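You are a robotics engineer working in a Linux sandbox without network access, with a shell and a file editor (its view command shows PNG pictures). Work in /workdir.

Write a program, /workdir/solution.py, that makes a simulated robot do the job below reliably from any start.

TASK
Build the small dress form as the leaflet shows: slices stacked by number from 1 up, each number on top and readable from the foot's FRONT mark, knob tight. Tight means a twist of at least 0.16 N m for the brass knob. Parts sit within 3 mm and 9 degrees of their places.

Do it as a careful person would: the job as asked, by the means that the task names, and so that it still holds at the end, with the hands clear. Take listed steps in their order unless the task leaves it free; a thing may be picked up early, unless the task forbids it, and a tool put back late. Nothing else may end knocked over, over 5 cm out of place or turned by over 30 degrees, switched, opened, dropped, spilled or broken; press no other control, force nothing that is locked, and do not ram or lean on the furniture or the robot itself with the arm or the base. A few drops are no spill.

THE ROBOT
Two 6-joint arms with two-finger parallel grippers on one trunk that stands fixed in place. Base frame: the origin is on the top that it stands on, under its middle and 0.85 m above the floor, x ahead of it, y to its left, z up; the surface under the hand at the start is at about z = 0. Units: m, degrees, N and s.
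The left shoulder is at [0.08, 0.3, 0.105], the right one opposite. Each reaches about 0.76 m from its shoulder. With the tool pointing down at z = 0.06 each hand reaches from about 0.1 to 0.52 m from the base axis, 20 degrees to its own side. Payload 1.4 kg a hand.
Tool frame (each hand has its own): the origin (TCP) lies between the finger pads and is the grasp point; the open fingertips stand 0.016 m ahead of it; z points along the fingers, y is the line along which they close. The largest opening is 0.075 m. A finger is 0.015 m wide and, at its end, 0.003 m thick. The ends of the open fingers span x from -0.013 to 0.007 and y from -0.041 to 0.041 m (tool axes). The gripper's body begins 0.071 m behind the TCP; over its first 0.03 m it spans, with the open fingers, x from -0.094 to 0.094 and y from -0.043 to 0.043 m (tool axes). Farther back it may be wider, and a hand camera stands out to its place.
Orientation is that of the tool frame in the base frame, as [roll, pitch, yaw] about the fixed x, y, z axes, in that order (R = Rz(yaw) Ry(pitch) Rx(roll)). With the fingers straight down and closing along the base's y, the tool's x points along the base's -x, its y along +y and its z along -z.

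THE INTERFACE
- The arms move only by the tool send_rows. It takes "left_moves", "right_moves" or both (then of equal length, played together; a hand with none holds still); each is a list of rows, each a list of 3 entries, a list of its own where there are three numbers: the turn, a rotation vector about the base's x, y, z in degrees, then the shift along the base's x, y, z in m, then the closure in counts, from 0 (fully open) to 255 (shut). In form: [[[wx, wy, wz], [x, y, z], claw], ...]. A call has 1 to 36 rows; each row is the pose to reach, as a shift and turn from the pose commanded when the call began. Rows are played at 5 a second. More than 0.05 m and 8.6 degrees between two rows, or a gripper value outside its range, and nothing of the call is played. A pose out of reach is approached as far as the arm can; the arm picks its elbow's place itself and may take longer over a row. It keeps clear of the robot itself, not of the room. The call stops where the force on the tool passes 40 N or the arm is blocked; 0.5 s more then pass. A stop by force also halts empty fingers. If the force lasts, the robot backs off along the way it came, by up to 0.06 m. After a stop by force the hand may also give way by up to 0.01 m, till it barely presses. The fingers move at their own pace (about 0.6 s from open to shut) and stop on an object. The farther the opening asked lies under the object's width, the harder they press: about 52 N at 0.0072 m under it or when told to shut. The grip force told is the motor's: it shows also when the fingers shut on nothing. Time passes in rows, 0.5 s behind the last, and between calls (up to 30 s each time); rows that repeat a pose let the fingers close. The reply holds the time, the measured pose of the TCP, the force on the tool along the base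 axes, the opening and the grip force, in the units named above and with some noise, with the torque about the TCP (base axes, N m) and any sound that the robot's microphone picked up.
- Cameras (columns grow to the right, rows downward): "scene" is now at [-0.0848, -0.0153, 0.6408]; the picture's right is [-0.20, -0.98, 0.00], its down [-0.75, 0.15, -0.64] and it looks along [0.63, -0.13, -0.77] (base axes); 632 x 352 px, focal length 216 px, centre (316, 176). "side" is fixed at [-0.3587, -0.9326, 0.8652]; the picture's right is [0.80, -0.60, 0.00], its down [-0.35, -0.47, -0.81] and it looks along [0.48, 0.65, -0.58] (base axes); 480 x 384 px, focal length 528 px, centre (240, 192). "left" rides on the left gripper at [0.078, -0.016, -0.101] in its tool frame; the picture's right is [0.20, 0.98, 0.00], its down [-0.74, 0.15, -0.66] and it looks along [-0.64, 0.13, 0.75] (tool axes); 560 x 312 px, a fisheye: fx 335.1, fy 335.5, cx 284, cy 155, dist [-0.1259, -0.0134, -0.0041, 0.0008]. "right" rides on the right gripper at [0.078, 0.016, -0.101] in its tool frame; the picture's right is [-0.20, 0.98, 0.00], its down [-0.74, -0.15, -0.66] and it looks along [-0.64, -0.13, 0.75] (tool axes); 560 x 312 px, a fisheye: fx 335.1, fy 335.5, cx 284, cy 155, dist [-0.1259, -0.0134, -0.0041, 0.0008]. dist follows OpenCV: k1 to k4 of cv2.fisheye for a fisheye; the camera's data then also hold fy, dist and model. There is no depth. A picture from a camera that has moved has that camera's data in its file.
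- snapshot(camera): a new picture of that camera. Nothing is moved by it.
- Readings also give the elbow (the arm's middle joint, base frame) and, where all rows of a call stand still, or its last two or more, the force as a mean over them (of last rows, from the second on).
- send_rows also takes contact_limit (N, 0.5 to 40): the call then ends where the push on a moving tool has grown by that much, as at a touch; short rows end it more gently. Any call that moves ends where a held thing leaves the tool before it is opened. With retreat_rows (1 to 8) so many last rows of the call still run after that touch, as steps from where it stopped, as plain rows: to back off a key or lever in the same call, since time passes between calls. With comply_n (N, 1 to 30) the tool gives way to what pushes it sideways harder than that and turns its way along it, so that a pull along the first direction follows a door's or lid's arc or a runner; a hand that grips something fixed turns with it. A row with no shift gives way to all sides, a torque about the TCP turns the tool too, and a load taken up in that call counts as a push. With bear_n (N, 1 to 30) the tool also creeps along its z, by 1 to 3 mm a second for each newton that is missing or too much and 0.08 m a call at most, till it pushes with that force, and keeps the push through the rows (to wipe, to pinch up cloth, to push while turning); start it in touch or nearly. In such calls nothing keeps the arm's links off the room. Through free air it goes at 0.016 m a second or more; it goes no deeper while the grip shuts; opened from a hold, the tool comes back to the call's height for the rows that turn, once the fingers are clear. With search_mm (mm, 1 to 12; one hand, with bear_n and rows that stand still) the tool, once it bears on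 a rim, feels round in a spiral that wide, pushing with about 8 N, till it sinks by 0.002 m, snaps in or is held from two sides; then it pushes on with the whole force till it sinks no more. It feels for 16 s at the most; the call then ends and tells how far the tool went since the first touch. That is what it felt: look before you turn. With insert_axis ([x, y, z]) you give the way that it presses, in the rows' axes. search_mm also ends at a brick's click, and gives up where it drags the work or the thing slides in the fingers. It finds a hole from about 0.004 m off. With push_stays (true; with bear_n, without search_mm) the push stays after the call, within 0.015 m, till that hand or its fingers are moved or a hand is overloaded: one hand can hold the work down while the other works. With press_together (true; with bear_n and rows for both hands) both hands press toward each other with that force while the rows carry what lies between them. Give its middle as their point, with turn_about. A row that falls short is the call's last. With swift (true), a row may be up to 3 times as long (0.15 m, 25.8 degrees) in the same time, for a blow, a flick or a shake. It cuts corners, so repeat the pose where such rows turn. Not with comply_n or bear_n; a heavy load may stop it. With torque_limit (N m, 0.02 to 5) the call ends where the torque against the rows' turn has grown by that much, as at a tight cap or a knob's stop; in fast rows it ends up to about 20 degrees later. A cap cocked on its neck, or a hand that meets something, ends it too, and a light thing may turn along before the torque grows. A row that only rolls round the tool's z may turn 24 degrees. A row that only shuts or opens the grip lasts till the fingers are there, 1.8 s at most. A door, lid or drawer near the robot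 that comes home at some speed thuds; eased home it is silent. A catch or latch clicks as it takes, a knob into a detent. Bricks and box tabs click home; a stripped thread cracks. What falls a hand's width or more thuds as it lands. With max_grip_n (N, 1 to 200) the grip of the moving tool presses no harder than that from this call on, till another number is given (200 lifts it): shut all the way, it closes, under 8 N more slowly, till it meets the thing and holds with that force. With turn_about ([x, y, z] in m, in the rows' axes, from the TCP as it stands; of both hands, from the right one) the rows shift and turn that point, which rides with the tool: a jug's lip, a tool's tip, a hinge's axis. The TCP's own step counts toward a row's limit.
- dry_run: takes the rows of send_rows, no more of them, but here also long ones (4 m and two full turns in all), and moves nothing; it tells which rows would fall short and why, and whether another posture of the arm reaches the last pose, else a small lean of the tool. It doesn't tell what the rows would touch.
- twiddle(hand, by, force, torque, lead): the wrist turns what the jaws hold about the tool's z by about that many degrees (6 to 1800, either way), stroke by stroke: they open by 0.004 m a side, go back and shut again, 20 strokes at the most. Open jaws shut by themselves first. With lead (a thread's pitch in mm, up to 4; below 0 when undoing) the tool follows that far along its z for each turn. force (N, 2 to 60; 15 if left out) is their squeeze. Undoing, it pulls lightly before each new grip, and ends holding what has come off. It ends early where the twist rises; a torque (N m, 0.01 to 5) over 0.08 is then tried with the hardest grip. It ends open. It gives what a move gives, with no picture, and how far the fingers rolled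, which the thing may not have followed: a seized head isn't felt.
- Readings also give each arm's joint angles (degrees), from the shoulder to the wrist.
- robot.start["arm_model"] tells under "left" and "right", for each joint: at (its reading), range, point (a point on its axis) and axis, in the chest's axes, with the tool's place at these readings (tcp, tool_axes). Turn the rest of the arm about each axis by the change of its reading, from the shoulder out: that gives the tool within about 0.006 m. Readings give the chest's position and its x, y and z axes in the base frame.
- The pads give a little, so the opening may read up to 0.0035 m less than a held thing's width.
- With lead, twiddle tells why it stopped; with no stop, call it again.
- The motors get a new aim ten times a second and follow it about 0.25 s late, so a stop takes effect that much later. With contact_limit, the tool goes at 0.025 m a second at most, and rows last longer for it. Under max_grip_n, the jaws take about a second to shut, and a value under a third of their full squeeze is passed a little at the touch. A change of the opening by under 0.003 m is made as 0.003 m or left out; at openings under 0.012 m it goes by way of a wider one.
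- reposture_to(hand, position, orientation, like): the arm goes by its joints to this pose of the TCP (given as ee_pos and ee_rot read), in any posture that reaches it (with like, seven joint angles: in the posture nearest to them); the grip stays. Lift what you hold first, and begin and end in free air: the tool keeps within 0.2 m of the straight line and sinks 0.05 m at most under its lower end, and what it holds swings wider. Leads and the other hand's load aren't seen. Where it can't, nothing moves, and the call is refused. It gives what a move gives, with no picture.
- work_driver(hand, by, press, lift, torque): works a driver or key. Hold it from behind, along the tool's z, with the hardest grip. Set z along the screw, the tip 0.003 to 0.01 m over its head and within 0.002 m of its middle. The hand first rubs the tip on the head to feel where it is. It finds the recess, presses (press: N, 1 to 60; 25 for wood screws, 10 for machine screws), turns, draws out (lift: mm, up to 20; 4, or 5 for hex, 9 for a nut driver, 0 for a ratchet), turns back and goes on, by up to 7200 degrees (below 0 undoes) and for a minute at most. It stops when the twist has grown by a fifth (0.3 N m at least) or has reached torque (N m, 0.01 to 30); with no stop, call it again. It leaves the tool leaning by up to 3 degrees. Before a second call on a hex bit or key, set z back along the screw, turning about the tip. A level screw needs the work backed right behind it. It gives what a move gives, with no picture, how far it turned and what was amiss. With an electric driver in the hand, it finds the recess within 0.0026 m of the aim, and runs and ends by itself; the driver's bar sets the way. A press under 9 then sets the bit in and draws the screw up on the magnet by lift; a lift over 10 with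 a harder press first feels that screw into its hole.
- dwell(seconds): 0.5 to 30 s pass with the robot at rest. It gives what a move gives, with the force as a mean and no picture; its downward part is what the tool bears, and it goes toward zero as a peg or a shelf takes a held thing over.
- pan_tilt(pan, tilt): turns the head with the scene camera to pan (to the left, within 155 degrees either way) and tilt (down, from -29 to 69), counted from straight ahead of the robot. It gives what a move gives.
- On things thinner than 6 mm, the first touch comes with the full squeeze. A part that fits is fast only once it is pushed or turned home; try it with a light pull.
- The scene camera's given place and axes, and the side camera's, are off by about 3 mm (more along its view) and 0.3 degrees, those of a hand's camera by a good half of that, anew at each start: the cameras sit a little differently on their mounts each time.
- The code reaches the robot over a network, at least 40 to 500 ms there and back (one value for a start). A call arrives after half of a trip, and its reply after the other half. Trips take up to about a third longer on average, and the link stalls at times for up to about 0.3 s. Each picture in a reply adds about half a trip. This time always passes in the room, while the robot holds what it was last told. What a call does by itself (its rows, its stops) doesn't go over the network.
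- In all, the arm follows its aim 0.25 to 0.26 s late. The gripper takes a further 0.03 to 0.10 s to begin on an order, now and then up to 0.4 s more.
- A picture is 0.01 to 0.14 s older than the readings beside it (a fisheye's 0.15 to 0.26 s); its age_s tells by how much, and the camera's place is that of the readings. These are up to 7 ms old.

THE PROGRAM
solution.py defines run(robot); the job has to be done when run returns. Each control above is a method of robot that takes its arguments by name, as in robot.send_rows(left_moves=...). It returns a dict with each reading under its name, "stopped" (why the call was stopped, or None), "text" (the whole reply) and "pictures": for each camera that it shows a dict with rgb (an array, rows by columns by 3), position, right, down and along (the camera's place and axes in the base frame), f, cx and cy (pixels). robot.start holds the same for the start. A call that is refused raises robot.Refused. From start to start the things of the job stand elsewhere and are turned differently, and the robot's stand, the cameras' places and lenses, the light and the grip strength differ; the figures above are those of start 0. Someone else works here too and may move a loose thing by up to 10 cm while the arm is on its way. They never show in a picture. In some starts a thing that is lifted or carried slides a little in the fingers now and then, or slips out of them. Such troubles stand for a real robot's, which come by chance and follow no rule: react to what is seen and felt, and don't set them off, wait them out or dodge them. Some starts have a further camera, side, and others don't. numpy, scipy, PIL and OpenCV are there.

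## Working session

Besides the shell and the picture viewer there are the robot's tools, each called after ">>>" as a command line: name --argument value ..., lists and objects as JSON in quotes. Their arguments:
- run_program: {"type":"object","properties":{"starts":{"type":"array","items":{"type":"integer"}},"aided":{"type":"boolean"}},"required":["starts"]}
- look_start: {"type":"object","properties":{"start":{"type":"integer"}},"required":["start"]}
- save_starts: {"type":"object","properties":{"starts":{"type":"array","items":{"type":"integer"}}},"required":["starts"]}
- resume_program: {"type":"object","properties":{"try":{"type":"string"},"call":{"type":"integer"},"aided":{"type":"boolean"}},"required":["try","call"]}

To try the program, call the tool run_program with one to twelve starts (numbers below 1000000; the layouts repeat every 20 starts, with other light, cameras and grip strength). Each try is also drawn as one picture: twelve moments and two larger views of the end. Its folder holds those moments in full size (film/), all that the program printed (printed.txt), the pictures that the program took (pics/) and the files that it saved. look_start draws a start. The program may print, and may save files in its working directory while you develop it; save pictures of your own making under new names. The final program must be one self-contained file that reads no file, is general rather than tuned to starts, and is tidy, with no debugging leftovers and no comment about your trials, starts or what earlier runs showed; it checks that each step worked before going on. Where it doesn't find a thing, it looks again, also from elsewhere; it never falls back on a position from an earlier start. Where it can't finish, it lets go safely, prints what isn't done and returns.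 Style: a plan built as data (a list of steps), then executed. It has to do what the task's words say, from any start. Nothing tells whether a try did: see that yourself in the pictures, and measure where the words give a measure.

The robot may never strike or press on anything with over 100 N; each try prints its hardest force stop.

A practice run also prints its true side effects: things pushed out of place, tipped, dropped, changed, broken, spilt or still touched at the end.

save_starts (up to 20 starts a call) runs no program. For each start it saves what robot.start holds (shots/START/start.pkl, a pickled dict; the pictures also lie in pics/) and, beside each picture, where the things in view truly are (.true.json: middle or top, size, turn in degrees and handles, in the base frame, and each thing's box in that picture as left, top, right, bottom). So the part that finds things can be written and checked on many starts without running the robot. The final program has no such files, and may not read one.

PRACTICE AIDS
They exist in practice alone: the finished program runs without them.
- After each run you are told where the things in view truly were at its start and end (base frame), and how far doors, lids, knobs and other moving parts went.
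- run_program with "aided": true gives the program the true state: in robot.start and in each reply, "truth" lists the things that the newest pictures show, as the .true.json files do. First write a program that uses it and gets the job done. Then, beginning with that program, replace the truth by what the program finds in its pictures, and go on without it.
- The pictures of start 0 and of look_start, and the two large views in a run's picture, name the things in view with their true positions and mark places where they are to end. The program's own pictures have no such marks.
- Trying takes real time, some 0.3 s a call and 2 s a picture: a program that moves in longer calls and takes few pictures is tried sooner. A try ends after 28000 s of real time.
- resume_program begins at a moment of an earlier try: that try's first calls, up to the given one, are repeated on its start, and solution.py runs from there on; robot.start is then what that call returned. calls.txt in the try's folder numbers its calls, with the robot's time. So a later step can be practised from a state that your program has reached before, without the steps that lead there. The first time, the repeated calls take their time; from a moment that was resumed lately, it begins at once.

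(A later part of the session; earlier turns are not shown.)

View /workdir/tmp/m0.png

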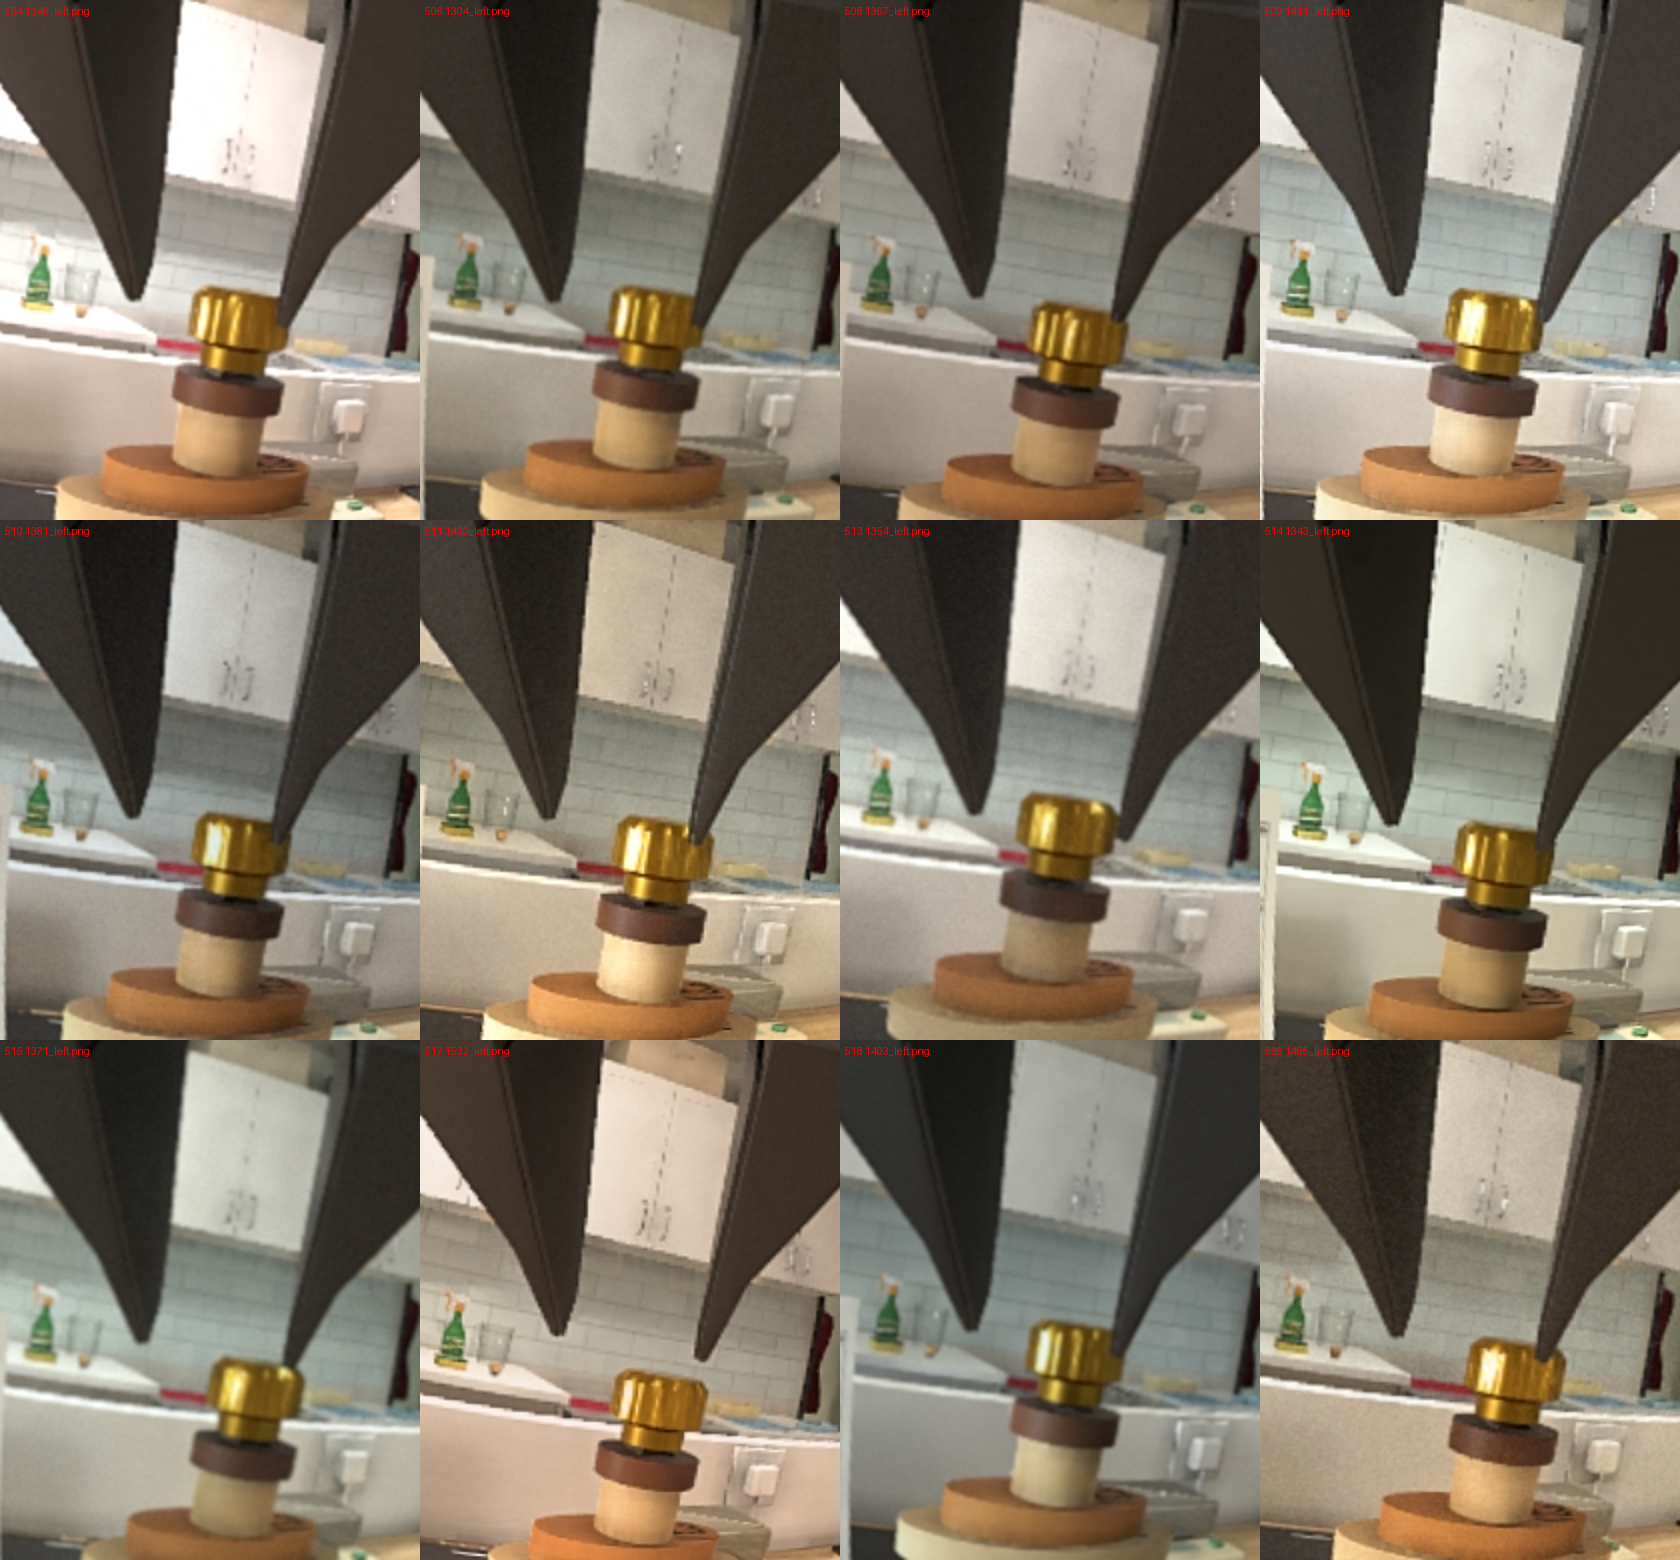

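```bash
cd /workdir; cmp solution.py tmp/final_033.py && echo same; for s in 518 509 508 510 517 536 511 515; do echo "== $s"; cat runs/033_start$s/printed.txt | head -60; done
```

```text
same
== 518
stack column: the right arm was stopped
stack column: the right arm was stopped
The dress form is built and its knob is tight.
== 509
stack column: the right arm was stopped
The dress form is built and its knob is tight.
== 508
stack slice 3: the slice 3 stuck on the spine
The dress form is built and its knob is tight.
== 510
stack slice 8: the slice 8 stuck on the spine
The dress form is built and its knob is tight.
== 517
stack column: the fingers missed the knob
stack hem: the right hand cannot reach
stack slice 5: the slice 5 stuck on the spine
stack slice 9: the slice 9 stuck on the spine
stack slice 10: the slice 10 stuck on the spine
The dress form is built and its knob is tight.
== 536
stack neck: the fingers missed the neck
stack neck: the fingers missed the neck
stack neck: the fingers missed the neck
The dress form is built and its knob is tight.
== 511
stack slice 1: the fingers did not get around the slice 1
The dress form is built and its knob is tight.
== 515
stack neck: the fingers missed the neck
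The dress form is built and its knob is tight.
```

```bash
cd /workdir; cat dev/lib.py; ls runs/033_start518 runs/033_start518/pics | head -60; head -80 runs/033_start518/calls.txt | cut -c1-220
```

```text
# loads the program's sources for offline work
import pickle, glob, sys, json, os
import numpy as np
np.set_printoptions(precision=2, suppress=True, linewidth=220)
for _f in sorted(glob.glob('/workdir/%s/*.py' % os.environ.get('SRC', 'src'))):
    exec(compile(open(_f).read(), _f, 'exec'), globals())
class FakeRobot:
    def __init__(s, start): s.start = start
def fakebot(n):
    return Bot(FakeRobot(pickle.load(open('/workdir/shots/%d/start.pkl' % n, 'rb'))))
def plot(x, y, xl, yl, size=(560, 260), hl=(), title='', colour=(0, 0, 200), im=None):
    if im is None: im = np.full((size[1], size[0], 3), 255, np.uint8)
    u = lambda a: ((np.asarray(a, float) - xl[0]) / (xl[1] - xl[0]) * size[0]).astype(int)
    v = lambda a: ((yl[1] - np.asarray(a, float)) / (yl[1] - yl[0]) * size[1]).astype(int)
    for z in hl: cv2.line(im, (0, int(v(z))), (size[0], int(v(z))), (255, 0, 0), 1)
    for a, b in zip(u(x), v(y)): cv2.circle(im, (int(a), int(b)), 1, colour, -1)
    cv2.putText(im, title, (4, 14), 0, .45, (0, 0, 0)); cv2.rectangle(im, (0, 0), (size[0] - 1, size[1] - 1), (0, 0, 0))
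    return im
def save(im, name='tmp/m0.png'): cv2.imwrite(name, np.ascontiguousarray(im[..., ::-1]))
def grid(ims, cols):
    ims = list(ims); h = max(i.shape[0] for i in ims); w = max(i.shape[1] for i in ims)
    ims = [np.pad(i if i.ndim == 3 else np.dstack([i] * 3), ((0, h - i.shape[0]), (0, w - i.shape[1]), (0, 0))) for i in ims]
    ims += [ims[0] * 0] * (-len(ims) % cols)
    return np.vstack([np.hstack(ims[i:i + cols]) for i in range(0, len(ims), cols)])
from PIL import Image
def load(run, errors=None, raw=False):
    """bot, list of views (with .name, .call, .truth) of a run made with the harness"""
    L = pickle.load(open(run + '/log.pkl', 'rb')); b = Bot(FakeRobot(L[0][1]))
    fs = sorted([f for f in glob.glob(run + '/pics/*.png') if not os.path.basename(f).startswith('000') and 'scene' not in f], key=lambda f: int(os.path.basename(f).split('_')[0]))
    fs = [f for f in fs if 'side' not in f]; fs = fs[len(fs) - sum(e[0] == 'view' for e in L):]
    V = []; tr = L[0][1].get('truth')
    for e in L[1:]:
        if e[0] == 'call': tr = e[3].get('truth', tr)
        if e[0] == 'view':
            f = fs[len(V)]; assert e[2] in f
            a = getattr(b, e[2]); a.correct((e[3]['errors'] if len(e[3]['errors']) > 12 and not raw else ERROR_MEAN) if errors is None else errors[e[2]])
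            v = View(dict(L[0][1]['pictures'][e[2]], rgb=np.array(Image.open(f).convert('RGB'))))
            a.placed(v, e[3]['links'], e[3]['width']); v.name, v.call, v.truth, v.width, v.file = e[2], e[1], tr, e[3]['width'], f
            V.append(v)
    return b, V
def draw(v, things=(), scale=2, mask=True):
    im = cv2.resize(v.rgb, None, fx=scale, fy=scale, interpolation=cv2.INTER_CUBIC)
    if mask:
        cs = cv2.findContours(cv2.resize(v.free, None, fx=scale, fy=scale, interpolation=0), cv2.RETR_LIST, 1)[0]; cv2.drawContours(im, cs, -1, (255, 255, 0), 1)
    for t in things:
        P, _, s = t.outline(v.p); s = s & v.sees(P)
        for u in (v.project(P[s]) + .5) * scale - .5: cv2.circle(im, tuple((u * 8).round().astype(int).tolist()), 8, (0, 255, 0), -1, cv2.LINE_AA, 3)
    return im[::-1, ::-1] if v.dist is not None else im
def note(*a,**k): print(*a)
class _U(pickle.Unpickler):
    def persistent_load(self, n): return globals()[n]
def state(run, call):
    bot, extra, _, _ = _U(open('/workdir/runs/%s/state%04d.pkl' % (run, call), 'rb')).load()
    return bot, extra[0]
PARTS={t.name:t for t in STACK+[KNOB,FOOT,SPINE]}
def fits(run):
    out=[]
    for e in pickle.load(open(run+'/log.pkl','rb')):
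        if e[0]=='fit':
            d=e[3]; t=PARTS[d['name']].at(d['p'],d['R']); t.call,t.tag,t.held=e[1],e[2],d['held']
            if d['name']=='spine': t.bare=d['bare']; t.parts=[PARTS[n].at(p,R) for n,p,R in d['parts']]
            out.append(t)
    return out
def crop(v,things,point,half=(90,70),scale=3,text=''):
    im=np.ascontiguousarray(draw(v,things,scale,False)); u=(np.array(v.rgb.shape[1::-1])-1-v.project(point[None])[0])*scale
    im=cv2.getRectSubPix(im,(half[0]*2*scale,half[1]*2*scale),tuple(u.tolist())); cv2.putText(im,text,(4,14),0,.5,(255,0,0)); return im
def clean(run, side, first=0, last=10**9):
    """bot and views of a run without the harness; joints from the pictures' own poses"""
    b = fakebot(0); a = getattr(b, side); V = []
    for f in sorted(glob.glob('/workdir/runs/%s/pics/*_%s.png' % (run, side)), key=lambda f: int(os.path.basename(f).split('_')[0])):
        n = int(os.path.basename(f).split('_')[0]); d = json.load(open(f[:-3] + 'json'))
        v = View(dict(d, rgb=np.array(Image.open(f).convert('RGB')))); v.n = n
        if n == 0:
            R = v.R @ a.mount[1].T; p = v.p - R @ a.mount[0]; q = a.model.solve(p, R); a.anchor = q + SAG * a.weight(q), p; continue
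        if not first <= n <= last: continue
        R = v.R @ a.mount[1].T; q = a.model.solve(v.p - R @ a.mount[0], R)
        if np.isnan(q).any(): continue
        V.append(a.placed(v, q + SAG * a.weight(q), OPEN))
    return b, V
runs/033_start518:
calls.txt
film
film.png
pics
printed.txt
solution.py

runs/033_start518/pics:
000_left.json
000_left.png
000_right.json
000_right.png
000_scene.json
000_scene.png
000_side.json
000_side.png
005_right.json
005_right.png
007_right.json
007_right.png
010_right.json
010_right.png
012_right.json
012_right.png
015_right.json
015_right.png
017_right.json
017_right.png
020_right.json
020_right.png
022_right.json
022_right.png
025_right.json
025_right.png
027_right.json
027_right.png
030_right.json
030_right.png
032_right.json
032_right.png
036_right.json
036_right.png
038_right.json
038_right.png
041_right.json
041_right.png
043_right.json
043_right.png
046_right.json
046_right.png
048_right.json
048_right.png
051_right.json
051_right.png
053_right.json
053_right.png
056_right.json
056_right.png
058_right.json
1 3.1 s send_rows
2 4.3 s send_rows
3 7.7 s send_rows
4 7.8 s snapshot
5 10.7 s send_rows
6 10.8 s snapshot
7 14.5 s send_rows
8 14.6 s snapshot
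9 17.5 s send_rows
10 17.6 s snapshot
11 19.9 s send_rows
12 20.0 s snapshot
13 23.3 s send_rows
14 23.4 s snapshot
15 25.7 s send_rows
16 25.8 s snapshot
17 28.9 s send_rows
18 29.0 s snapshot
19 32.1 s send_rows
20 32.2 s snapshot
21 35.3 s send_rows
22 35.5 s snapshot
23 39.4 s send_rows
24 39.5 s snapshot
25 44.3 s send_rows
26 44.4 s snapshot
27 49.8 s send_rows
28 49.9 s snapshot
29 52.8 s send_rows
30 52.9 s snapshot
31 56.6 s send_rows
32 56.7 s snapshot
33 60.3 s send_rows
34 60.4 s snapshot
35 67.7 s send_rows
36 67.9 s snapshot
37 70.8 s send_rows
38 70.9 s snapshot
39 73.6 s send_rows
40 73.7 s snapshot
41 76.0 s send_rows
42 76.1 s snapshot
43 79.8 s send_rows
44 79.9 s snapshot
45 83.2 s send_rows
46 83.3 s snapshot
47 85.9 s send_rows
48 86.0 s snapshot
49 88.3 s send_rows
50 88.4 s snapshot
51 91.3 s send_rows
52 91.4 s snapshot
53 94.5 s send_rows
54 94.7 s snapshot
55 97.6 s send_rows
56 97.7 s snapshot
57 100.0 s send_rows
58 100.1 s snapshot
59 114.0 s send_rows
60 115.2 s send_rows
61 121.7 s send_rows
62 121.8 s snapshot
63 124.7 s send_rows
64 124.8 s snapshot
65 128.5 s send_rows
66 128.6 s snapshot
67 131.5 s send_rows
68 131.6 s snapshot
69 134.2 s send_rows
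70 134.3 s snapshot
71 137.6 s send_rows
72 137.8 s snapshot
73 142.7 s send_rows
74 142.8 s snapshot
75 145.9 s send_rows
76 146.0 s snapshot
77 148.2 s send_rows
78 148.4 s snapshot
79 152.8 s send_rows
80 153.0 s snapshot
```

```bash
cd /workdir; cat src/80_plan.py; ls src; wc -l src/*
```

```text
# ---------------------------------------------------------------- the plan

PLAN = [("survey", "right"), ("survey", "left"), ("plant",), ("find_all",), *[("stack", part.name) for part in STACK],
        ("set_knob",), ("screw",), ("recover",), ("check_knob",)]
ATTEMPTS = 8


def works(builder, step):
    """Try a step once; gives whether it worked, and prints why if it did not."""
    try:
        getattr(builder, step[0])(*step[1:])
    except (Trouble, ValueError, builder.bot.robot.Refused) as trouble:
        print("%s: %s" % (" ".join(step), trouble))
        return False
    return True


def achieves(builder, step):
    """Try a step until it works, getting both hands free between the attempts."""
    for _ in range(ATTEMPTS):
        if works(builder, step):
            return True
        if not any(works(builder, ("recover",)) for _ in range(ATTEMPTS)):
            break
    return False


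def run(robot):
    builder = Builder(Bot(robot))
    for done, step in enumerate(PLAN):
        if not achieves(builder, step):
            works(builder, ("give_up",))
            print("Not done:", ", ".join(map(" ".join, PLAN[done:])))
            return
    print("The dress form is built and its knob is tight.")
10_geometry.py
20_arm.py
30_calibration.py
40_fitting.py
45_finding.py
50_planning.py
60_handling.py
70_building.py
80_plan.py
   131 src/10_geometry.py
   316 src/20_arm.py
   106 src/30_calibration.py
   281 src/40_fitting.py
   187 src/45_finding.py
   147 src/50_planning.py
   357 src/60_handling.py
   435 src/70_building.py
    37 src/80_plan.py
  1997 total
```

```bash
cd /workdir; grep -v -E "send_rows$|snapshot$" runs/033_start518/calls.txt | head -30; grep -n "was stopped" -B25 -A10 solution.py | head -120
```

```text
322-        if np.linalg.norm(p1 - p0) < 0.048 and np.degrees(np.linalg.norm(rotvec(R1 @ R0.T))) < 8.4:
323-            return [b]
324-        return self.rows(a, (a + b) / 2) + self.rows((a + b) / 2, b)
325-
326-    def send(self, commands, **options):
327-        """Play motor angles as rows; False if the robot stopped short."""
328-        commands = np.clip(commands, self.limits[:, 0] + 0.3, self.limits[:, 1] - 0.3)
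329-        rows = [q for a, b in zip([self.command, *commands], commands) for q in self.rows(a, b)]
330-        for batch in np.array_split(rows, (len(rows) + 35) // 36):
331-            p0, R0 = self.model.forward(self.command)
332-            moves = [[np.degrees(rotvec(R @ R0.T)).tolist(), (p - p0).tolist(), self.claw]
333-                     for p, R in map(self.model.forward, batch)]
334-            reply = self.bot.call("send_rows", **{self.name + "_moves": moves}, **options)
335-            self.command = batch[-1]
336-            if reply["stopped"] or any("out of reach" in key for key in reply):
337-                for arm in self.bot.arms:
338-                    arm.rest()
339-                return False
340-        return True
341-
342-    def play(self, aims, extras, **options):
343-        """Run through joint aims, each with an extra in degrees, bearing the load in the hand."""
344-        commands = [q - DROOP - SAG * self.weight(q) + self.effort(q, self.load * UP) + self.trim + extra
345-                    for q, extra in zip(aims, extras)]
346-        if not self.send(commands, **options):
347:            raise Trouble("the %s arm was stopped" % self.name)
348-        self.aim = aims[-1]
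349-
350-    def line(self, p, R, step, start=None):
351-        """Joint aims along a straight line of the tool, step metres a row."""
352-        q = self.aim if start is None else start
353-        p0, R0 = self.true.forward(q)
354-        spin = rotvec(R @ R0.T)
355-        count = int(max(np.linalg.norm(p - p0) / step, np.linalg.norm(spin) * 0.22 / step)) + 1
356-        aims = []
357-        for share in np.arange(1, count + 1) / count:
```

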